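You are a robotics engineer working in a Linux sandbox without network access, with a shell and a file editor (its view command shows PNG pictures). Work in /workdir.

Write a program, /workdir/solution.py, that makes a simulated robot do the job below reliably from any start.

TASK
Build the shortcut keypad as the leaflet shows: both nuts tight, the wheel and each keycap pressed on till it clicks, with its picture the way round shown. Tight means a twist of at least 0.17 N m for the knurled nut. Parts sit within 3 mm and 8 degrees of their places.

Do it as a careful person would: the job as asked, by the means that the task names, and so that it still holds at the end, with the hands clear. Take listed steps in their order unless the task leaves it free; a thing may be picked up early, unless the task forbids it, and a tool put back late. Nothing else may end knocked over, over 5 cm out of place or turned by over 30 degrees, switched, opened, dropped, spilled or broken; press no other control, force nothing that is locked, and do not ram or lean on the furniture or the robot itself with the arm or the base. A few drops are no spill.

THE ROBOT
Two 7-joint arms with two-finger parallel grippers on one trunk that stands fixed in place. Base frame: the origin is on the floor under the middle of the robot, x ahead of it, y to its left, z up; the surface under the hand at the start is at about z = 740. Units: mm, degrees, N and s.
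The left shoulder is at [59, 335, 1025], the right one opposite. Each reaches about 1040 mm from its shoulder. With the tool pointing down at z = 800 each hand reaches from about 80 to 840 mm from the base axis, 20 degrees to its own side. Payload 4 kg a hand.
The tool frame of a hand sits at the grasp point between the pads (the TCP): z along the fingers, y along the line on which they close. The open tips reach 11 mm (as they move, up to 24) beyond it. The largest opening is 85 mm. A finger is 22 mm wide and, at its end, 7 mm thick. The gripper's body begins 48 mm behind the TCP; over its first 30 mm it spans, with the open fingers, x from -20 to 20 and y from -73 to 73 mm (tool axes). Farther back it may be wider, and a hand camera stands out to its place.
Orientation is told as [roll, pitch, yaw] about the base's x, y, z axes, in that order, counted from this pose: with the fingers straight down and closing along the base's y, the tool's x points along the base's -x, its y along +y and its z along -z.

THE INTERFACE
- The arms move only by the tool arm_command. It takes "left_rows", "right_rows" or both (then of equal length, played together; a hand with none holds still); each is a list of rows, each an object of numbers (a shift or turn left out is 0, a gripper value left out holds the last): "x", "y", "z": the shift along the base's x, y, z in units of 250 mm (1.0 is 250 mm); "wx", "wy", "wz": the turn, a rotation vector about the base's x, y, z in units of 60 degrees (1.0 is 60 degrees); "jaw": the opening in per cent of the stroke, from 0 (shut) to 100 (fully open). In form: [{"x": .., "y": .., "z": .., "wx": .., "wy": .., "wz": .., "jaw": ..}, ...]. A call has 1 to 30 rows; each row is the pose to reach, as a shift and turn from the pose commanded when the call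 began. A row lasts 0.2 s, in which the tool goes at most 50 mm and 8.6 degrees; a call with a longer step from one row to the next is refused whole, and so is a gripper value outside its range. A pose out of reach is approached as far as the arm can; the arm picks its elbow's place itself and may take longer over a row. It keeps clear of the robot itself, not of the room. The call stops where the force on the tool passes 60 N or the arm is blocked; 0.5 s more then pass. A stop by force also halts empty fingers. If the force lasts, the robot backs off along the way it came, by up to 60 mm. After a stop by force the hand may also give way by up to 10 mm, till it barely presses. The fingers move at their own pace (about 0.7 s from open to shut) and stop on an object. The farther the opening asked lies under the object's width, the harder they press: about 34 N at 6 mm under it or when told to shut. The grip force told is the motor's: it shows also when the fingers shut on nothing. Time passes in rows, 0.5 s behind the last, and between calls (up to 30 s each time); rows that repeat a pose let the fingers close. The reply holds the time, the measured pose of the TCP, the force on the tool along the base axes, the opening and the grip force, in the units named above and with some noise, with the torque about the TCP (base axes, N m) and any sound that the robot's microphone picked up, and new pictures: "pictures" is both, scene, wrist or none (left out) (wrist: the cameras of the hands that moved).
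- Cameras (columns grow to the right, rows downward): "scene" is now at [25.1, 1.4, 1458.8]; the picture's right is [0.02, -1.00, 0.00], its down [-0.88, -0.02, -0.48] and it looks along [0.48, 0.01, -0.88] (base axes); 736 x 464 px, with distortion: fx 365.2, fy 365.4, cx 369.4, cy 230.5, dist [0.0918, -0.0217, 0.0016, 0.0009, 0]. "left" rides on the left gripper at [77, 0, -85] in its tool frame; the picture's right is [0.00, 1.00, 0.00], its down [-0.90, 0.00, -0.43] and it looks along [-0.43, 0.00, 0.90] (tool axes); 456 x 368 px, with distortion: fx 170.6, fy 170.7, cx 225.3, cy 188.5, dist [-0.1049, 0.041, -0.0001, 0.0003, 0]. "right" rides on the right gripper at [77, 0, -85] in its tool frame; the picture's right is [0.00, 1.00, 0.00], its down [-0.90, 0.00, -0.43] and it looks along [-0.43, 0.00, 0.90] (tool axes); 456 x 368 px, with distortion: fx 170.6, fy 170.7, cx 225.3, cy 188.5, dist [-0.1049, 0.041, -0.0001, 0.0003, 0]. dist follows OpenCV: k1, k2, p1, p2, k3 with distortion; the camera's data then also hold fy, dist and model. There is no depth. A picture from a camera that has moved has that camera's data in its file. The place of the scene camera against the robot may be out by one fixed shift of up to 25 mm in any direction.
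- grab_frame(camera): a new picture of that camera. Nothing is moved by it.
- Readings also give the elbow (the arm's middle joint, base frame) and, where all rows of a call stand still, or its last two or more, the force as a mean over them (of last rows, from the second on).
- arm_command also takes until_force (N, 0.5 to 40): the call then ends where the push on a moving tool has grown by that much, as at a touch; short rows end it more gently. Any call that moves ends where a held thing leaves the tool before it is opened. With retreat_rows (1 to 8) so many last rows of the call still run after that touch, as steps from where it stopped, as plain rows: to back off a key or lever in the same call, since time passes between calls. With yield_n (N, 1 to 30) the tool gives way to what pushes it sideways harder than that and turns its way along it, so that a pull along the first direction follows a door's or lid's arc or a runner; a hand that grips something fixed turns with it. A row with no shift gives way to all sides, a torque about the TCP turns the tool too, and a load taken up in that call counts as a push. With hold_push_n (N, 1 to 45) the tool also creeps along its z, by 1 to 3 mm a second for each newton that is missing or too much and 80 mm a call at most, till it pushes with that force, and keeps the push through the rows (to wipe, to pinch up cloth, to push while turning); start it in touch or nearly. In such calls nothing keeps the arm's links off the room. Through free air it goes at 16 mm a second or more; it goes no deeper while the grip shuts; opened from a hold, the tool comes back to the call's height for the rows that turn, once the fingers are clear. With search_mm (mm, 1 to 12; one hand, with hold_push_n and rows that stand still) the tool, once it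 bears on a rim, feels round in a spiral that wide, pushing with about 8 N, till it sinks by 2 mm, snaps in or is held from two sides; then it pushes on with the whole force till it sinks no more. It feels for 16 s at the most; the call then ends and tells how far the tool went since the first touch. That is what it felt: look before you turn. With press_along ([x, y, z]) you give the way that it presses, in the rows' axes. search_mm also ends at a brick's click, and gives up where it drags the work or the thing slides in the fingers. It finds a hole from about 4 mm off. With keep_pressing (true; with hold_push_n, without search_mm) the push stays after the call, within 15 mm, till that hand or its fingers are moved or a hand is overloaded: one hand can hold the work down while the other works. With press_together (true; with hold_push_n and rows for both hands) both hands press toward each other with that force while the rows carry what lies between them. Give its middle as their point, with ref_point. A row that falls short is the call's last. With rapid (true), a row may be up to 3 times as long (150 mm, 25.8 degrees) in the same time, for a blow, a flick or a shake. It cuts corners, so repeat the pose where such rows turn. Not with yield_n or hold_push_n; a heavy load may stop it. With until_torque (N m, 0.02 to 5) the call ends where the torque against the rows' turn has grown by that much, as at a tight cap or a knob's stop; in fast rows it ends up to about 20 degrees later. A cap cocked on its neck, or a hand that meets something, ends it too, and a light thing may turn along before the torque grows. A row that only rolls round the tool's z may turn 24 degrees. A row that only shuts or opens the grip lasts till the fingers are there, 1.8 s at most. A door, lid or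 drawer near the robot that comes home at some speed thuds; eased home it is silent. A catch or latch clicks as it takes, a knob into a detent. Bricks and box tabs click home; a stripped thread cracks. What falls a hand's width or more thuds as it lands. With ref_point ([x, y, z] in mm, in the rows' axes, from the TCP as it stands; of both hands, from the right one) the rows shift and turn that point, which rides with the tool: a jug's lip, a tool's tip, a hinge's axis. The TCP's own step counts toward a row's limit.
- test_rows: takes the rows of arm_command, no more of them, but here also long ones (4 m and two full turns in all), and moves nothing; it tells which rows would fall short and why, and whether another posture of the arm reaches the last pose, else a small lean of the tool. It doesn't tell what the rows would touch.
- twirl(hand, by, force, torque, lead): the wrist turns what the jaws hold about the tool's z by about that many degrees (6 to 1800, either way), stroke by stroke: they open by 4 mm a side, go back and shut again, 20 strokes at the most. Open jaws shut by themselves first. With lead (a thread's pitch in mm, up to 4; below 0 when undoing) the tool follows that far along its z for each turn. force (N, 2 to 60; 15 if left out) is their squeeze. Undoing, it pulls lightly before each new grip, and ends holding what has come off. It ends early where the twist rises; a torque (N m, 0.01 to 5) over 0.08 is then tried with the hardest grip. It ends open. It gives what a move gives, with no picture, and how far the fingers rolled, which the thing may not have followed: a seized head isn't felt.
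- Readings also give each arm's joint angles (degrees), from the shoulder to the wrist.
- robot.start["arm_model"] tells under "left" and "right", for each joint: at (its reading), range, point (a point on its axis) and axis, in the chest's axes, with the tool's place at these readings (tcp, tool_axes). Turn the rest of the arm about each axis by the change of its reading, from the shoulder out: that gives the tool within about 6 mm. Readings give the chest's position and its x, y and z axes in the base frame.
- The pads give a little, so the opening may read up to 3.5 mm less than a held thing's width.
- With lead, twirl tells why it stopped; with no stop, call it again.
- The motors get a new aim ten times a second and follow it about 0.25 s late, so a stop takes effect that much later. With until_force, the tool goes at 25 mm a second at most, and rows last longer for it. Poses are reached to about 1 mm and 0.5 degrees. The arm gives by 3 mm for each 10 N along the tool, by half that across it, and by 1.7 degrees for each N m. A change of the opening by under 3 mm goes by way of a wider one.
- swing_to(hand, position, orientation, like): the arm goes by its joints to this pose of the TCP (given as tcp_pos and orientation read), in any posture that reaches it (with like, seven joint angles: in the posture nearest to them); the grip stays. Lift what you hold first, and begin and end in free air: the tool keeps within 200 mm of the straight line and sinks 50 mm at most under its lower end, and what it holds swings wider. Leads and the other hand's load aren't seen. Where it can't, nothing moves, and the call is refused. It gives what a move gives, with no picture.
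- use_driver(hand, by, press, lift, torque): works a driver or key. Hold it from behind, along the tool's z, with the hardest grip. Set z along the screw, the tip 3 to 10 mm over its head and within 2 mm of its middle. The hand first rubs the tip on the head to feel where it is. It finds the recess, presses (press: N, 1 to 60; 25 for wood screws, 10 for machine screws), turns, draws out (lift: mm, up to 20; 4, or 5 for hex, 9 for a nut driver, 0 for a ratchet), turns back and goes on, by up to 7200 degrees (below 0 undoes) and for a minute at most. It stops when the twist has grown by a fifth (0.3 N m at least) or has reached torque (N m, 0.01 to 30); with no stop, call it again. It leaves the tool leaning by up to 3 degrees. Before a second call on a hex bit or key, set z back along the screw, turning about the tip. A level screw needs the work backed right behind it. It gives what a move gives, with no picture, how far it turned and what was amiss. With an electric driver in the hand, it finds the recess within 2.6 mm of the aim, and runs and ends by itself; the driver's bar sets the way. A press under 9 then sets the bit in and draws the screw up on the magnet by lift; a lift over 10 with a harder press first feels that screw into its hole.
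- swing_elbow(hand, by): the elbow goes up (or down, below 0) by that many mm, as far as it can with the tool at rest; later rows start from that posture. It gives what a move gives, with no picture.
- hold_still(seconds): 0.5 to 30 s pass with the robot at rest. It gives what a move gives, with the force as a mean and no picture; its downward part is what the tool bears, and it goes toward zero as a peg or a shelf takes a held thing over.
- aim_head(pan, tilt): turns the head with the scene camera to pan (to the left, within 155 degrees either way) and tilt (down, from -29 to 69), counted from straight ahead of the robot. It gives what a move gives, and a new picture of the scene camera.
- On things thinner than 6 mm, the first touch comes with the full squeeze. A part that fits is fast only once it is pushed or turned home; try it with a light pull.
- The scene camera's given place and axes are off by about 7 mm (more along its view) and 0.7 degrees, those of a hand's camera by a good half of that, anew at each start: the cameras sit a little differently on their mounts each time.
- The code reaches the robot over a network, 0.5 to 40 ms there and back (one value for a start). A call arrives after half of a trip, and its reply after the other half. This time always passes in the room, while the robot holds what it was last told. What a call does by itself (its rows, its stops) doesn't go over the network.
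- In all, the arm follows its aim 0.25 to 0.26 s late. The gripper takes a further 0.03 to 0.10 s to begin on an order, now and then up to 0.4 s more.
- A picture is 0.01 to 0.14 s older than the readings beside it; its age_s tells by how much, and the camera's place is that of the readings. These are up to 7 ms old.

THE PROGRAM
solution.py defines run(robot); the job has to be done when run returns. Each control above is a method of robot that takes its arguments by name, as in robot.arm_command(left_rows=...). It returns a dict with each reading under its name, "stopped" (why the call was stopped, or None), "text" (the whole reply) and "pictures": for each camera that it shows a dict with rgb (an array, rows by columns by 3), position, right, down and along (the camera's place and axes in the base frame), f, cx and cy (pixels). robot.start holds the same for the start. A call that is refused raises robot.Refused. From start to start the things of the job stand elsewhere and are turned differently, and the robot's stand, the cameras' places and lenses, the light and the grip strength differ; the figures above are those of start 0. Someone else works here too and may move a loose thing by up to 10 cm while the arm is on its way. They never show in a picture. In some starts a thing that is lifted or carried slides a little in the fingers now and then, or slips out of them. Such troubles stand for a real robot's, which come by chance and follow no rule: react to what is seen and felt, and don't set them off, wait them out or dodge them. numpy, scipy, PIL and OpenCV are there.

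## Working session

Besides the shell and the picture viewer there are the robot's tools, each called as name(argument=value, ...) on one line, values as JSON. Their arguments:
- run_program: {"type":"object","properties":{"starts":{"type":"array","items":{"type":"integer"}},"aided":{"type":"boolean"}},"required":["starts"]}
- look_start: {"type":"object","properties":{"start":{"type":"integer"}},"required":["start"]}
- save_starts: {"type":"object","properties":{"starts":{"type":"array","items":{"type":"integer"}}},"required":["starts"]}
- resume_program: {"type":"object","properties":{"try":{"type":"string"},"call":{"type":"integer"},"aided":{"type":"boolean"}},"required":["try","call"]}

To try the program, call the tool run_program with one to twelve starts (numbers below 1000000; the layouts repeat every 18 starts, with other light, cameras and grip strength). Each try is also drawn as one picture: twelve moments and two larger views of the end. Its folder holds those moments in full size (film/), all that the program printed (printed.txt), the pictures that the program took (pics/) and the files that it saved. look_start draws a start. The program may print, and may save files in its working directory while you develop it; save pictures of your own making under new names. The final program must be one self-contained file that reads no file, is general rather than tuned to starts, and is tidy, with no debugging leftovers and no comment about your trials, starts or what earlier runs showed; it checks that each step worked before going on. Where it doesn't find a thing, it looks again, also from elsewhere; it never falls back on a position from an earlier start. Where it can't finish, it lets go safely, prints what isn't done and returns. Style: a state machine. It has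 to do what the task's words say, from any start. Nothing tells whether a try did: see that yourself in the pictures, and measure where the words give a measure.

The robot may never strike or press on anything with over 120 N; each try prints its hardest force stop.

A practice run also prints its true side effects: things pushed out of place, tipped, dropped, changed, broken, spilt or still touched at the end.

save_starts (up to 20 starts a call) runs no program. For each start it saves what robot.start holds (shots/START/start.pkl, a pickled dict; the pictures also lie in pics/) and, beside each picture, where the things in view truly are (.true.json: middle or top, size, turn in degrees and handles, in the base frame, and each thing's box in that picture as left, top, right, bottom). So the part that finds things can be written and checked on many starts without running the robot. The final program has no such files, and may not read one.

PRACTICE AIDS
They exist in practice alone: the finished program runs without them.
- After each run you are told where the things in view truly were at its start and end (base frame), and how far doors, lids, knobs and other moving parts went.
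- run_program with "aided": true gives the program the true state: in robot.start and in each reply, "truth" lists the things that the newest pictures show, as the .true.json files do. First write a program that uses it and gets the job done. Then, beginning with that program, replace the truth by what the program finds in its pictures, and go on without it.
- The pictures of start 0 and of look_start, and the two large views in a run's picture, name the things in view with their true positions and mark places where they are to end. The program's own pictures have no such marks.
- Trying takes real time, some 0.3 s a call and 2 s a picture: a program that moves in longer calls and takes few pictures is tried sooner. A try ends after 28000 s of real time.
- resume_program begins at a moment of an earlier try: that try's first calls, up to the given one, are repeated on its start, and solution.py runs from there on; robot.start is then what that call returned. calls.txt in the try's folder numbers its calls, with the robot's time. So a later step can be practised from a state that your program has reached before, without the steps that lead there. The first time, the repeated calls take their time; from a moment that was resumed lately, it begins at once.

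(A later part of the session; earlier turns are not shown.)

```bash
cd /workdir/dev; cat src/10_geometry.py src/20_parts.py src/30_view.py
```

```text
"""Builds the shortcut keypad of the leaflet: battery, board, plate, two nuts, eight caps, wheel.

Lengths are in mm and angles in degrees. Poses are 4 x 4 matrices in the base frame, with
heights counted from the table top. A part's frame lies in the middle of its underside. The
keypad's x axis points to the wheel. A hand's frame lies at the TCP with z up and y along the
closing line; its camera rides on the -x side.
"""
import re
from dataclasses import dataclass, field, replace
from itertools import permutations, product

import cv2
import numpy as np
from numpy.linalg import inv, norm
from scipy.ndimage import (binary_opening, distance_transform_edt, gaussian_filter,
                           gaussian_filter1d, label, maximum_filter)
from scipy.optimize import least_squares
from scipy.spatial import cKDTree
from scipy.spatial.transform import Rotation

TABLE = 740.0


class Setback(Exception):
    """A step did not work out; the text says what was seen or felt."""


# ---------------------------------------------------------------- geometry

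def frame(x=0.0, y=0.0, z=0.0, yaw=0.0, pitch=0.0, roll=0.0):
    pose = np.eye(4)
    pose[:3, :3] = Rotation.from_euler("xyz", [roll, pitch, yaw], degrees=True).as_matrix()
    pose[:3, 3] = x, y, z
    return pose


def moved(pose, points):
    return np.asarray(points, float) @ pose[:3, :3].T + pose[:3, 3]


def heading(pose):
    return np.degrees(np.arctan2(pose[1, 0], pose[0, 0]))


def level(pose, z):
    """The pose set upright at height z."""
    return frame(pose[0, 3], pose[1, 3], z, heading(pose))


def tilt(pose):
    return norm(turn_between(pose, level(pose, 0)))


def lies_flat(pose):
    return abs(pose[2, 3]) < 3 and tilt(pose) < 3


def apart(a, b):
    return norm(a[:2, 3] - b[:2, 3])


def wrap(angle, period=360.0):
    return (angle + period / 2) % period - period / 2


def turn_between(a, b):
    """The rotation vector that takes pose a to pose b."""
    return Rotation.from_matrix(b[:3, :3] @ a[:3, :3].T).as_rotvec(degrees=True)


def agree(a, b, distance, angle):
    return apart(a, b) < distance and norm(turn_between(a, b)) < angle


def lattice(half_x, half_y, step):
    """A grid of points in the plane z = 0, indexed [x, y], with the origin in its middle."""
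    nx, ny = int(half_x / step), int(half_y / step)
    x, y = np.mgrid[-nx:nx + 1, -ny:ny + 1] * float(step)
    return np.dstack([x, y, 0 * x])


def block(x, y, length, width, bottom, top):
    return [[x - length / 2, y - width / 2, bottom], [x + length / 2, y + width / 2, top]]


def screened(points, eye, blocks):
    """Tells for each point whether one of the blocks lies between it and the eye."""
    def crossed(origins, low, high):
        ray = eye - origins + 1e-9
        a, b = (low + 0.02 - origins) / ray, (high - 0.02 - origins) / ray
        enter, leave = np.minimum(a, b).max(-1), np.maximum(a, b).min(-1)
        return (leave > np.maximum(enter, 0)) & (enter < 1)

    blocks = np.reshape(blocks, (-1, 2, 3))
    hit = crossed(points, blocks[:, 0].min(0, initial=0), blocks[:, 1].max(0, initial=0))
    hit[hit] = np.any([crossed(points[hit], *corners) for corners in blocks], 0)
    return hit


def gap(pose, balls, solids):
    """The least distance from balls (x, y, z, radius) riding on a pose to (pose, blocks) solids."""
    least = 1000.0
    for place, blocks in solids:
        points = moved(inv(place) @ pose, balls[:, :3])[:, None]
        low, high = np.array(blocks, float).transpose(1, 0, 2)
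        distance = norm(points - np.clip(points, low, high), axis=2) - balls[:, 3:]
        least = min(least, distance.min())
    return least


# ---------------------------------------------------------------- the parts

def disc(x, y, radius):
    """Flat shapes are functions that give each point's distance from the shape, below 0 inside."""
    return lambda p: np.hypot(p[..., 0] - x, p[..., 1] - y) - radius


def ring(x, y, radius, width):
    return lambda p: np.abs(disc(x, y, radius)(p)) - width / 2


def polygon(*corners):
    corners = np.array(corners, float)
    normals = (np.roll(corners, -1, 0) - corners)[:, ::-1] * [1, -1]
    normals /= norm(normals, axis=1, keepdims=True)
    normals *= np.sign(((corners - corners.mean(0)) * normals).sum(1, keepdims=True))
    return lambda p: ((p[..., None, :2] - corners) * normals).sum(-1).max(-1)


def bar(x0, y0, x1, y1, width):
    a, b, side = np.array([[x0, y0], [x1, y1], [y0 - y1, x1 - x0]], float)
    side *= width / 2 / norm(side)
    return polygon(a + side, b + side, b - side, a - side)


def square(x, y, side):
    return bar(x - side / 2, y, x + side / 2, y, side)


def box_rim(x, y, length, width, z):
    """Rims are arrays of points on an edge with their tangents: x, y, z, dx, dy, dz."""
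    rim = []
    for side in (-1, 1):
        rim += [(x + t, y + side * width / 2, z, 1, 0, 0) for t in spaced(length)]
        rim += [(x + side * length / 2, y + t, z, 0, 1, 0) for t in spaced(width)]
    return np.array(rim, float)


def spaced(length):
    return np.linspace(-0.5, 0.5, int(length / 2.1)) * (length - 3.6)


def round_rim(x, y, diameter, z):
    angle = np.linspace(0, 2 * np.pi, max(int(2 * diameter), 16), endpoint=False)
    c, s = np.cos(angle), np.sin(angle)
    return np.c_[x + diameter / 2 * c, y + diameter / 2 * s, z + 0 * c, -s, c, 0 * c]


@dataclass(eq=False)
class Kind:
    """What a part looks like, how it is held and how it goes on."""
    name: str
    size: tuple             # length, width, height
    period: float           # the turn after which it looks the same; 0 if it is round
    face: tuple             # half length, half width and height of the patch with its pattern
    pattern: list           # (shade, shape), painted in this order on shade 0
    contrast: tuple         # the weights of red, green and blue that bring the pattern out
    grip: tuple             # where along x it is held, its width there, height of the fingertips
    entry: float = 0.0      # height of its underside where it first meets the keypad
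    seat: float = 0.0       # height of its underside when it is home
    tint: tuple = None      # its lightness, redness and yellowness against the table
    least: float = 0.4      # the least quality of a fit that counts as a find
    toppled: bool = False
    rims: list = field(default_factory=list)
    blocks: list = field(default_factory=list)

    @property
    def long(self):
        return self.size[0] > 100

    @property
    def coloured(self):
        return abs(sum(self.contrast)) < 0.1

    def bulk(self, margin=0.0):
        length, width, height = self.size
        return [block(0, 0, length + 2 * margin, width + 2 * margin, 0, height)]


LIGHT, DARK = (0.33, 0.33, 0.33), (-0.33, -0.33, -0.33)
RED, GREEN, BLUE = (1.0, -1.0, 0.0), (-0.6, 1.0, -0.4), (-0.5, -0.5, 1.0)
YELLOW, GOLD = (0.5, 0.5, -1.0), (1.0, 0.0, -0.55)
KEYS = [(x, y) for y in (17, -17) for x in (-50, -27, -4, 19)]
STUDS = [(-83, 0), (83, 0)]
SHAFT = (49, 0)

CASE = Kind(
    "case", (190, 58, 43), 180, (106, 41, 13),
    [(1, bar(-97, 0, 97, 0, 62)), (0, bar(-28.3, 0, 28.3, 0, 29)), (1, bar(-25.3, 0, 25.3, 0, 23))],
    BLUE, (0, 58, 5),
    rims=[box_rim(0, 0, 189.6, 57.7, 19), box_rim(0, 0, 189.6, 57.7, 0),
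          box_rim(0, 0, 132, 52, 19), box_rim(0, 0, 132, 52, 7.1)]
    + [round_rim(*stud, 4.4, 42.5) for stud in STUDS],
    blocks=[block(0, 0, 189.6, 57.7, 0, 7.1)]
    + [block(0, side * 27.42, 189.6, 2.85, 0, 19) for side in (-1, 1)]
    + [block(side * 80.4, 0, 28.8, 57.7, 0, 19) for side in (-1, 1)]
    + [block(*stud, 8, 8, 0, 42.5) for stud in STUDS])
BATTERY = Kind(
    "battery", (50, 22, 11.3), 180, (30, 15, 11.3),
    [(1, bar(side * 20.5, 0, side * 25, 0, 22)) for side in (-1, 1)], YELLOW, (0, 22, 3),
    entry=10, seat=7.2, tint=(0.56, 0.01, 0.01), least=0.5,
    rims=[box_rim(0, 0, 50, 22, 11.3), box_rim(0, 0, 50, 22, 0)],
    blocks=[block(0, 0, 50, 22, 0, 11.3)])
BOARD = Kind(
    "board", (190, 58, 22), 360, (103, 37, 3),
    [(1, bar(-95, 0, 95, 0, 58)), (0, square(*SHAFT, 11))]
    + [(-0.3, square(*key, 15)) for key in KEYS], GREEN, (-4, 48, 2.2),
    entry=42.5, seat=19,
    rims=[box_rim(0, 0, 190, 58, 1.65), box_rim(0, 0, 190, 58, 0),
          box_rim(*SHAFT, 10, 10, 11.4), round_rim(*SHAFT, 6, 22)]
    + [round_rim(*stud, 7.3, 1.65) for stud in STUDS]
    + [box_rim(*key, side, side, z) for key in KEYS
       for side, z in ((13.6, 1.65), (13.6, 9.4), (7, 13.5))],
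    blocks=[block(0, 0, 190, 58, 0, 1.65), block(*SHAFT, 6, 6, 1, 22)]
    + [block(*key, side, side, 1, z) for key in KEYS
       for side, z in ((13.6, 9.4), (10, 13.2), (5, 17))])
PLATE = Kind(
    "plate", (190, 58, 8), 360, (103, 37, 8),
    [(1, bar(-95, 0, 95, 0, 58)), (-0.5, square(*SHAFT, 12.8))]
    + [(-0.5, square(*key, 14.7)) for key in KEYS], LIGHT, (0, 58, 1),
    entry=42.5, seat=20.8,
    rims=[box_rim(0, 0, 190.3, 58.3, 8), box_rim(0, 0, 190, 58, 0), box_rim(*SHAFT, 12.8, 12.8, 8)]
    + [round_rim(*stud, 6.4, 8) for stud in STUDS]
    + [box_rim(*key, 14.7, 14.7, 8) for key in KEYS],
    blocks=[block(0, 0, 190, 58, 0, 8)])
NUT = Kind(
    "nut", (23, 23, 16), 0, (14, 14, 16), [(1, disc(0, 0, 11.4)), (-1, disc(0, 0, 3.1))],
    LIGHT, (0, 22.8, 4.5), entry=42.5, seat=28.8, tint=(0.2, 0.03, 0.06), least=0.62,
    rims=[round_rim(0, 0, 22.8, 16), round_rim(0, 0, 6.1, 16)])
WHEEL = Kind(
    "wheel", (22, 22, 17), 0, (14, 14, 16.5), [(1, disc(0, 0, 10.6))],
    GOLD, (0, 22, 4), entry=41.5, seat=30.8, tint=(-0.67, 0.2, 0.7),
    rims=[round_rim(0, 0, 21, 16.3)])

# The leaflet leans back on its stand; its frame lies in the middle of its foot.
SHEET = frame(roll=63) @ frame(y=148.5)
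SHEET_RIM = box_rim(0, 0, 420, 297, 0)[::3]
LEAFLET = Kind(
    "leaflet", (420, 135, 265), 360, (240, 30, 0), [(1, bar(-212, 30, 212, 30, 60))], LIGHT, None,
    rims=[np.c_[moved(SHEET, SHEET_RIM[:, :3]), SHEET_RIM[:, 3:] @ SHEET[:3, :3].T]])


def keycap(colour, tint, contrast, *icon):
    half = 7 if contrast is LIGHT else 6.3
    return Kind(colour + " keycap", (18, 18, 12.6), 360, (half, half, 12.6),
                [(1, shape) for shape in icon], contrast, (0, 18, 1.5),
                entry=36, seat=32.6, tint=tint, least=0.45)


# In the order of KEYS: back, forward, drop, magnifier; house, tick, flag, heart.
CAPS = [
    keycap("red", (-0.47, 0.68, 0.48), LIGHT,
           bar(5.6, 0, -1, 0, 3.6), polygon((0, 5.3), (-6.05, 0), (0, -5.3))),
    keycap("green", (-0.47, -0.36, 0.15), LIGHT,
           bar(-5.6, 0, 1, 0, 3.6), polygon((0, 5.3), (6.05, 0), (0, -5.3))),
    keycap("yellow", (-0.18, 0.18, 1.04), DARK,
           disc(0, -2, 3.35), polygon((-2.75, -0.4), (2.75, -0.4), (0, 5.7))),
    keycap("blue", (-0.31, -0.22, -0.48), LIGHT,
           ring(-1.7, 1.7, 3.35, 2.05), bar(0.65, -0.65, 5.45, -5.45, 2.15)),
    keycap("white", (0.18, 0.03, 0.08), DARK,
           bar(0, -5, 0, 1, 7.15), polygon((-5.5, 0.25), (5.5, 0.25), (0, 5.5))),
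    keycap("black", (-0.75, 0.05, 0.09), LIGHT,
           bar(-5.15, 0.2, -1.1, -4.15, 2.15), bar(-1.7, -4.35, 5.55, 5.1, 2.15)),
    keycap("orange", (-0.39, 0.51, 0.79), DARK,
           bar(-3.45, -5.6, -3.45, 5.6, 0.95), polygon((-3.45, 5.6), (4.95, 2.3), (-3.45, -0.85))),
    keycap("purple", (-0.21, 0.24, -0.24), LIGHT,
           disc(2.8, 1.8, 3.25), disc(-2.8, 1.8, 3.25), disc(0, 0, 2),
           polygon((-6.25, 0.6), (6.25, 0.6), (0, -6.4))),
]


def toppled(kind, top, period, contrast, *pattern, rims=()):
    """A small part upside down, or on its side with its top towards -x, as seen from above."""
    width, _, height = kind.size
    length = width + height - top
    return replace(kind, size=(length, width, top), face=(length / 2 + 5, width / 2 + 5, top),
                   period=period, contrast=contrast, pattern=pattern, rims=rims,
                   grip=(0, kind.grip[1], 1.5), least=kind.least if rims else 0.2, toppled=True)


def toppled_cap(cap):
    lightness, *colour = cap.tint
    body = colour / norm(colour) @ [RED, YELLOW] if norm(colour) > 0.2 else LIGHT if lightness > 0 else DARK
    socket = (2 if body is DARK else 0.3, square(0, 0, 4.5))
    return [toppled(cap, 18, 180, body, (1, bar(-5.8, 0, 5.8, 0, 18))),
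            toppled(cap, 12.6, 90, body, (1, square(0, 0, 18)), socket)]


TOPPLED = {
    NUT: [toppled(NUT, 23, 180, LIGHT, (1, bar(-6.3, 0, 6.3, 0, 21))),
          toppled(NUT, 16, 0, LIGHT, *NUT.pattern,
                  rims=[round_rim(0, 0, 22.8, 12), round_rim(0, 0, 6.1, 16)])],
    WHEEL: [toppled(WHEEL, 22, 360, GOLD, (1, bar(-8.5, 0, 0, 0, 19)), (-0.7, bar(-4.5, 0, 8.5, 0, 21))),
            toppled(WHEEL, 17, 0, DARK, (1, disc(0, 0, 11)), (2, disc(0, 0, 3.2)))],
    **{cap: toppled_cap(cap) for cap in CAPS}}

# The leaflet's steps: each part with its place on the keypad.
STEPS = ([(BATTERY, (0, 0)), (BOARD, (0, 0)), (PLATE, (0, 0))] + [(NUT, stud) for stud in STUDS]
         + [(CAPS[i], KEYS[i]) for i in (0, 1, 4, 5, 2, 6, 3, 7)] + [(WHEEL, SHAFT)])


def keypad_after(steps):
    """The case with the parts of these steps on it, as one part."""
    steps = [(CASE, (0, 0)), *steps]
    cover = max(i for i, (kind, _) in enumerate(steps) if kind.long)
    top = steps[cover][0]
    blocks = [corners + [*place, kind.seat] for kind, place in steps
              for corners in np.array(kind.blocks or kind.bulk())]
    rims = [rim + [*place, kind.seat, 0, 0, 0] for kind, place in steps[cover:] for rim in kind.rims]
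    keypad = replace(top, name="keypad", size=(190, 58, 48), grip=CASE.grip, rims=rims, blocks=blocks,
                     face=(*top.face[:2], top.face[2] + top.seat))
    caps = [(kind.tint, square(*place, 20)) for kind, place in steps if kind in CAPS]
    if len(caps) > 5:       # they hide so much of the plate that their colours are the better mark
        return replace(keypad, contrast=RED, face=(75, 37, 41),
                       pattern=[(3 * tint[1], shape) for tint, shape in caps])
    marks = [(2 * tint[0] + 0.3, shape) for tint, shape in caps]
    if steps[-1][0] is BATTERY:
        marks = [(-1, bar(-26, 0, 26, 0, 24)), (0, bar(-21, 0, 21, 0, 26))]
    return replace(keypad, pattern=top.pattern + marks)

# ---------------------------------------------------------------- seeing

class View:
    """A picture, the pose of its camera, and the (pose, blocks) solids that hide parts of it."""

    def __init__(self, picture, pose, screens=()):
        self.picture, self.pose, self.screens = picture, pose, list(screens)
        self.rgb = np.asarray(picture["rgb"], np.float32)

    def pixels(self, points):
        lens = self.picture
        x, y, z = np.moveaxis(moved(inv(self.pose), points), -1, 0)
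        x, y = x / np.maximum(z, 1.0), y / np.maximum(z, 1.0)
        k1, k2, p1, p2, k3 = lens["dist"]
        r = np.minimum(x * x + y * y, 4.0)
        gain = 1 + r * (k1 + r * (k2 + r * k3))
        u = x * gain + 2 * p1 * x * y + p2 * (r + 2 * x * x)
        v = y * gain + 2 * p2 * x * y + p1 * (r + 2 * y * y)
        return np.stack([lens["f"] * u + lens["cx"], lens["fy"] * v + lens["cy"]], -1) - 0.5

    def sees(self, points):
        pixels = self.pixels(points)
        seen = ((pixels > 3) & (pixels < np.array(self.rgb.shape[1::-1]) - 4)).all(-1)
        for place, blocks in self.screens:
            local = inv(place)
            seen &= ~screened(moved(local, points), moved(local, self.pose[:3, 3]), blocks)
        return seen

    def sample(self, pixels):
        return cv2.remap(self.rgb, pixels.astype(np.float32), None, cv2.INTER_CUBIC,
                         borderMode=cv2.BORDER_REPLICATE).clip(0)

    def colours(self, points):
        return self.sample(self.pixels(points))
```

```bash
cd /workdir/dev; cat src/35_find.py src/40_survey.py
```

```text
FLAT = ("x", "y", "yaw")
FREE = (*FLAT, "z", "pitch", "roll")
NUDGES = [(0, 0, 0, 0), (2, 2, 0, 1), (2, -2, 0, -1), (-2, 2, 0, -1), (-2, -2, 0, 1)]


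def changed(pose, axes, amounts):
    return pose @ frame(**dict(zip(axes, amounts)))


def tints(rgb):
    """Lightness, redness and yellowness on a logarithmic scale."""
    return np.log(rgb + 8) @ np.array([LIGHT, RED, YELLOW], np.float32).T


def shades(view, kind, points):
    """The picture at these points, in the contrast that suits a part, about its mean."""
    rgb = view.colours(points)
    rgb = np.log(rgb + 8) if kind.coloured else 2 * np.sqrt(rgb / (np.median(rgb) + 8))
    return ((rgb - rgb.mean((0, 1))) @ kind.contrast).astype(np.float32)


def painted(kind, points, blur):
    shade = np.zeros(points.shape[:2])
    step = norm(points[1, 0] - points[0, 0])
    for value, shape in kind.pattern:
        shade += (value - shade) * np.clip(0.5 - shape(points) / step, 0, 1)
    return gaussian_filter(shade, blur / step).astype(np.float32)


def peaks(score, spacing, least):
    """Indices of the local maxima above a least score, the best first."""
    found = np.argwhere((score == maximum_filter(score, spacing)) & (score > least))
    return sorted(map(tuple, found), key=lambda index: -score[index])


def correlation(image, seen, pattern, weight):
    """The normalised correlation of a weighted pattern with what is seen of an image."""
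    weight = weight / weight.sum()
    share = cv2.matchTemplate(seen, weight, cv2.TM_CCORR).clip(0.01)
    a, b, aa, bb, ab = (cv2.matchTemplate(seen * image ** i, weight * pattern ** j, cv2.TM_CCORR) / share
                        for i, j in ((1, 0), (0, 1), (2, 0), (0, 2), (1, 1)))
    spread = np.sqrt((np.abs(aa - a * a) + 0.03 ** 2) * np.maximum(bb - b * b, 0.03))
    return (ab - a * b) / spread * np.interp(share, [0.3, 0.6, 1], [0, 0.85, 1])


def match(view, kind, around, radius, step, yaws):
    """Slides and turns a part's pattern about a pose; gives (correlation, pose), the best first."""
    half_x, half_y, height = kind.face
    span = np.hypot(half_x, half_y) + step
    patch = lattice(span, span, step)
    window = (np.clip(0.5 + (half_x - np.abs(patch[..., 0])) / step, 0, 1)
              * np.clip(0.5 + (half_y - np.abs(patch[..., 1])) / step, 0, 1))
    stencil = np.dstack([painted(kind, patch, max(0.85, 0.6 * step)), window]).astype(np.float32)
    middle = len(patch) // 2
    grid = lattice(*(np.broadcast_to(radius, 2) + span), step)
    points = moved(around @ frame(z=height), grid)
    image, seen = shades(view, kind, points), view.sees(points).astype(np.float32)
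    best, best_yaw = -1.0, 0.0
    for yaw in yaws:
        turn = cv2.getRotationMatrix2D((middle, middle), float(yaw), 1)
        score = correlation(image, seen, *cv2.split(cv2.warpAffine(stencil, turn, stencil.shape[:2])))
        best, best_yaw = np.maximum(best, score), np.where(score > best, yaw, best_yaw)
    return [(best[i], around @ frame(*grid[middle:, middle:][i], best_yaw[i]))
            for i in peaks(best, int(half_y / step) * 2 + 1, 0.4)[:12]]


def align(view, kind, pose):
    """Shifts, lifts and tilts a pose until the picture on the part's face is most like its pattern."""
    step = kind.face[1] / 18
    patch = lattice(*kind.face[:2], step) + [0, 0, kind.face[2]]

    def standard(image):
        values = gaussian_filter(image, blur)[seen]
        return (values - values.mean()) / (norm(values - values.mean()) + 1e-6)

    for blur in np.linspace(2.5, 0.8, 12):
        seen = view.sees(moved(pose, patch))
        if seen.mean() < 0.3:
            break
        here, *near = (standard(shades(view, kind, moved(changed(pose, FREE, nudge), patch)))
                       for nudge in np.eye(7, 6, -1) / 2)
        slopes, error = 2 * (near - here), standard(painted(kind, patch, 0.7)) - here
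        pose = changed(pose, FREE, np.linalg.solve(slopes @ slopes.T + 1e-5 * np.eye(6), slopes @ error))
    return pose


class Edges:
    """The strongest colour steps within reach pixels of a part's visible rims."""

    def __init__(self, view, kind, pose, reach):
        rims = np.vstack(kind.rims)
        number = np.concatenate([np.full(len(rim), i) for i, rim in enumerate(kind.rims)])
        seen = view.sees(moved(pose, rims[:, :3]))
        seen &= ~screened(rims[:, :3], moved(inv(pose), view.pose[:3, 3]), kind.blocks)
        if seen.sum() < 14:
            raise Setback(f"too little of the {kind.name} is in view")
        self.view, self.points, number = view, rims[seen, :3], number[seen]
        pixels = view.pixels(moved(pose, self.points))
        along = view.pixels(moved(pose, self.points + 0.1 * rims[seen, 3:])) - pixels
        along /= norm(along, axis=1, keepdims=True) + 1e-12
        self.across = along[:, ::-1] * [-1, 1]

        offsets = np.arange(-reach - 1, reach + 1.01, 0.25)
        lines = pixels[:, None] + offsets[:, None] * self.across[:, None]
        profile = np.mean([view.sample(lines + s * along[:, None]) for s in (-0.8, 0, 0.8)], 0)
        slope = 4 * norm(gaussian_filter1d(profile, 2.4, axis=1, order=1, mode="nearest"), axis=2)
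        crest = (slope == maximum_filter(slope, (1, 3))) & (np.abs(offsets) <= reach)
        pick = (crest * slope * np.exp(-0.5 * (offsets / reach) ** 2)).argmax(1)
        a, b, c = (slope[np.arange(len(pick)), pick + i] for i in (-1, 0, 1))
        offset = offsets[pick] + 0.125 * (a - c) / np.minimum(a - 2 * b + c, -1e-6) * crest.any(1)
        self.found = pixels + offset[:, None] * self.across
        self.strength = crest.any(1) * b / (b + 5)

        # Rims that run side by side in the picture cannot be told apart and count for less.
        i, j = cKDTree(pixels).query_pairs(3.0, output_type="ndarray").T
        twins = (number[i] != number[j]) & (np.abs((along[i] * along[j]).sum(1)) > 0.8)
        self.trust = np.ones(len(pixels))
        self.trust[np.r_[i[twins], j[twins]]] = 0.3
        self.ways = rims[seen, 3:5].T ** 2 + 1e-3

    def distances(self, pose):
        return ((self.view.pixels(moved(pose, self.points)) - self.found) * self.across).sum(1)

    def misfit(self, pose):
        return self.distances(pose) * self.strength * self.trust

    def support(self, pose):
        """From 0 to 1: how much of the rims, both along and across the part, lies on clear edges."""
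        hits = self.strength * np.exp(-self.distances(pose) ** 2)
        return np.sqrt(np.prod([np.average(hits, weights=self.trust * way) for way in self.ways]))


def solve(misfit, count, reach):
    """The small corrections that bring a misfit in pixels to its least, outliers aside."""
    return least_squares(lambda v: np.r_[misfit(v), 0.02 * v], np.zeros(count), loss="cauchy",
                         f_scale=max(0.2, reach / 8), max_nfev=15).x


def refine(view, kind, pose, free=FLAT):
    """Fits a part that lies close to a pose; gives (quality from 0 to 1, pose)."""
    if not kind.rims:
        found = match(view, kind, pose, 1.6, 0.2, np.arange(-9, 9.1, 1.5))
        return (2 * found[0][0] - 1.2, found[0][1]) if found else (0.0, pose)
    free = [axis for axis in free if kind.period or axis != "yaw"]
    try:
        for reach in (5, 3, 2, 1.5) if kind.long else (2, 1.5, 1.5):
            edges = Edges(view, kind, pose, reach)
            change = solve(lambda v: edges.misfit(changed(pose, free, v)), len(free), reach)
            pose = changed(pose, free, change)
    except Setback:
        return 0.0, pose
    return edges.support(pose), pose


def right_colour(view, cap, pose, score):
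    """Whether a keycap's colour, set against the picture's mostly grey middle, is the right one.

    White says little, so a doubtful white cap must also be lighter than all around it."""
    grey = np.median(tints(view.rgb[20:200:4, ::4]), (0, 1))
    face, beyond = (tints(view.colours(moved(pose @ frame(z=cap.face[2]), points)))
                    for points in (lattice(7, 7, 1), round_rim(0, 0, 36, 0)[None, :, :3]))
    if cap.tint[0] > 0 and score < 0.91 and pose[2, 3] < 20:
        if np.percentile(beyond[..., 0], 88) > np.median(face[:, [0, -1], 0]) - 0.15:
            return False
    errors = [norm((face.mean((0, 1)) - grey - other.tint)[1:]) for other in (cap, *CAPS)]
    return errors[0] < min(errors) + 0.2


def fits(view, kind, around, radius, sway=180.0, free=FLAT, heights=(0,)):
    """(quality, pose) of all that passes for a part within radius mm and sway degrees of a pose."""
    step, stride = (2.0, 3.0) if kind.long else (1.0, 6.0) if kind is BATTERY else (0.8, 10.0)
    count = int(min(sway, kind.period / 2) / stride)
    yaws = np.arange(-count, count + 1) * stride
    for height in heights:
        found = match(view, kind, frame(z=height) @ around, radius, step, yaws)
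        for score, rough in found[:4]:
            if free is FREE:
                guesses = [align(view, kind, rough)]
            elif kind.long:
                guesses = [rough @ frame(*nudge) for nudge in NUDGES if score > found[0][0] - 0.15]
            elif score > 0.55 and ("keycap" not in kind.name or right_colour(view, kind, rough, score)):
                guesses = [rough]
            else:
                guesses = []
            for quality, pose in (refine(view, kind, guess, free) for guess in guesses):
                if quality > kind.least:
                    yield quality + score / 4, pose


def unrivalled(view, kind, quality, top):
    """Whether no other small part fits better than that with its top at this pose."""
    rivals = [] if kind.blocks else CAPS + [WHEEL] * (kind.toppled and kind.tint[2] > 0.3)
    return all(fit[0] < quality for other in rivals if other.name != kind.name
               for fit in fits(view, other, top @ frame(z=-other.face[2]), 5))


def best_fit(view, candidates):
    """(kind, pose) of the best of these (quality, pose, kind) that has no rival; None if none."""
    for quality, pose, kind in sorted(candidates, key=lambda fit: -fit[0]):
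        if unrivalled(view, kind, quality, pose @ frame(z=kind.face[2])):
            return kind, pose
    return None, None


def find(view, kind, *where):
    return best_fit(view, [(*fit, kind) for fit in fits(view, kind, *where)])[1]


def find_fallen(view, part, around, keypad):
    """(kind, pose) of a part that may have toppled, or have come to lie on top of others."""
    around, candidates = level(around, 0), []
    free, heights = (FREE, (5, 20, 35)) if part.blocks else (FLAT, {NUT.seat, part.seat + 2})
    for kind in (part, *TOPPLED.get(part, ())):
        doubt = 0.05 * kind.toppled
        candidates += [(quality - doubt, pose, kind) for quality, pose in fits(view, kind, around, 110)]
        for quality, pose in fits(view, kind, around, 70, 180, free, heights):
            borne = (np.abs((inv(keypad) @ pose)[:2, 3]) < [98, 32]).all()
            distinct = quality > 0.82 or kind.coloured      # the keypad has light and dark squares too
            if pose[2, 3] > 0 and not lies_flat(pose) and (part.blocks or borne and distinct):
                candidates.append((quality - doubt - 0.04, pose, kind))
    return best_fit(view, candidates)


def in_place(view, keypad, kind, place):
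    """Whether a part is on its place. A long one is seen as the keypad's top, and a nut is felt."""
    seat = keypad @ frame(*place, kind.seat)
    return kind.long or kind is NUT or any(agree(pose, seat, 3, 8) for _, pose in fits(view, kind, seat, 5, 10))


def mount_correction(sightings, kind):
    """How a hand's camera sits off its assumed place, from (view, pose) sightings of one part.

    Gives that correction, the part's pose and the least support among the views."""
    edges = [Edges(view, kind, pose, 1.5) for view, pose in sightings]
    correction, pose = np.eye(4), level(sightings[0][1], 0)

    def apparent(view, change):
        camera = view.pose @ correction @ frame(*change[:6])
        return view.pose @ inv(camera) @ pose @ frame(change[6], change[7], 0, change[8])

    for reach in (40, 8, 2, 1.5, 1.5):
        change = solve(lambda v: np.concatenate([e.misfit(apparent(e.view, v)) for e in edges]), 9, reach)
        seen = [apparent(e.view, change) for e in edges]
        correction = correction @ frame(*change[:6])
        pose = pose @ frame(change[6], change[7], 0, change[8])
        if reach < 10:
            edges = [Edges(e.view, kind, place, min(reach, 2)) for e, place in zip(edges, seen)]
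    return correction, pose, min(e.support(place) for e, place in zip(edges, seen))


# ---------------------------------------------------------------- the table from above

FIELD = frame(480, -20)         # the middle of what is searched, and its half length and width
FIELD_SIZE = (330, 560)


def camera_pose(picture):
    pose = frame(*(np.array(picture["position"]) - [0, 0, TABLE]))
    u, _, v = np.linalg.svd(np.c_[picture["right"], picture["down"], picture["along"]])
    pose[:3, :3] = u @ v
    return pose


class Survey:
    """What the head camera shows: the bare table, the leaflet, the larger parts, small spots."""

    def __init__(self, view, wanted):
        """Wanted maps each larger part that is to be found to its last known pose, or to None."""
        self.view = view
        self.points = moved(FIELD, lattice(*FIELD_SIZE, 2))
        self.tint = tints(view.colours(self.points))
        self.leaflet = self.find_leaflet()
        view.screens = [(pose, [block(0, 0, 436, 313, -20, 5)]) for pose, _ in self.leaflet]
        smooth, self.table = self.find_table()
        self.parts = {}
        for kind, known in wanted.items():
            pose = self.find_part(kind, known)
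            if pose is not None:
                self.parts[kind] = pose
                view.screens.append((pose, np.array(kind.blocks) + [[-5, -5, -1], [5, 5, 0]]))
        self.open = self.table & view.sees(self.points)
        self.bare = self.open & smooth
        self.margin = distance_transform_edt(self.open, 2)
        self.room = distance_transform_edt(self.bare, 2)
        self.inland = distance_transform_edt(self.table, 2)
        self.spots = self.find_spots()

    def find_leaflet(self):
        """The leaflet as a list of solids, empty if it is not seen."""
        found = match(self.view, LEAFLET, frame(720), (200, 300), 4, np.arange(-120, -59, 2))
        refined = [refine(self.view, LEAFLET, pose @ frame(x)) for _, pose in found[:3]
                   for x in (-36, -18, 0, 18, 36)]
        quality, pose = max(refined, key=lambda fit: fit[0], default=(0, None))
        return [(pose @ SHEET, [block(0, 0, 420, 297, -20, 0)])] if quality > 0.3 else []

    def find_table(self):
        """Masks of what is grey and smooth, and of the table top with all that lies on it."""
        tint = gaussian_filter(self.tint, (1.2, 1.2, 0))
        middle = norm(self.points[..., :2] - [450, 0], axis=2) < 180
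        grey = norm((tint - np.median(tint[middle], 0))[..., 1:], axis=2) < 0.12
        even = norm(np.dstack(np.gradient(tint, axis=(0, 1))), axis=2) < 0.032
        smooth = binary_opening(grey & even & self.view.sees(self.points), np.ones((5, 5)))
        patches = label(smooth)[0]
        main = patches == 1 + np.bincount(patches[middle], minlength=2)[1:].argmax()
        if main.sum() < 5000:
            raise Setback("the table is not seen")
        outline = cv2.convexHull(np.argwhere(main)[:, ::-1])
        return smooth, cv2.fillConvexPoly(np.zeros(main.shape, np.uint8), outline, 1) > 0

    def find_part(self, kind, known):
        step, stride = (4, 6) if kind.long else (2.5, 12)
        if known is None:
            found = match(self.view, kind, FIELD, FIELD_SIZE, step, range(0, kind.period, stride))
        else:
            found = match(self.view, kind, known, 110, step, range(-18, 19, stride))
        found = [pose for _, pose in found if self.value(self.table, pose[:3, 3])]
        refined = [fit for pose in found[:3] for fit in match(self.view, kind, pose, 6, 1.5, range(-5, 6))]
        return max(refined + [(0.6, known)], key=lambda fit: fit[0])[1]

    def find_spots(self):
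        """(pose, tint) of everything small that stands out from the table around it."""
        weight = self.bare[..., None] + 1e-4
        ground = gaussian_filter(self.tint * weight, (7, 7, 0)) / gaussian_filter(weight, (7, 7, 0))
        relief = (self.tint - ground) * self.open[..., None]
        strength = gaussian_filter(norm(relief * [1.7, 1, 1], axis=2), 3)
        colour = gaussian_filter(relief, (2.5, 2.5, 0))
        eye = self.view.pose[:3, 3]
        middles = self.points + (eye - self.points) * 8 / eye[2]
        return [(frame(*middles[i][:2]), colour[i]) for i in peaks(strength, 11, 0.17)
                if self.margin[i] > 9]

    def value(self, layer, points):
        """What a map of the table holds at these points."""
        index = np.rint((points[..., :2] - self.points[0, 0, :2]) / 2).astype(int)
        index = index.clip(0, np.array(layer.shape) - 1)
        return layer[index[..., 0], index[..., 1]]
```

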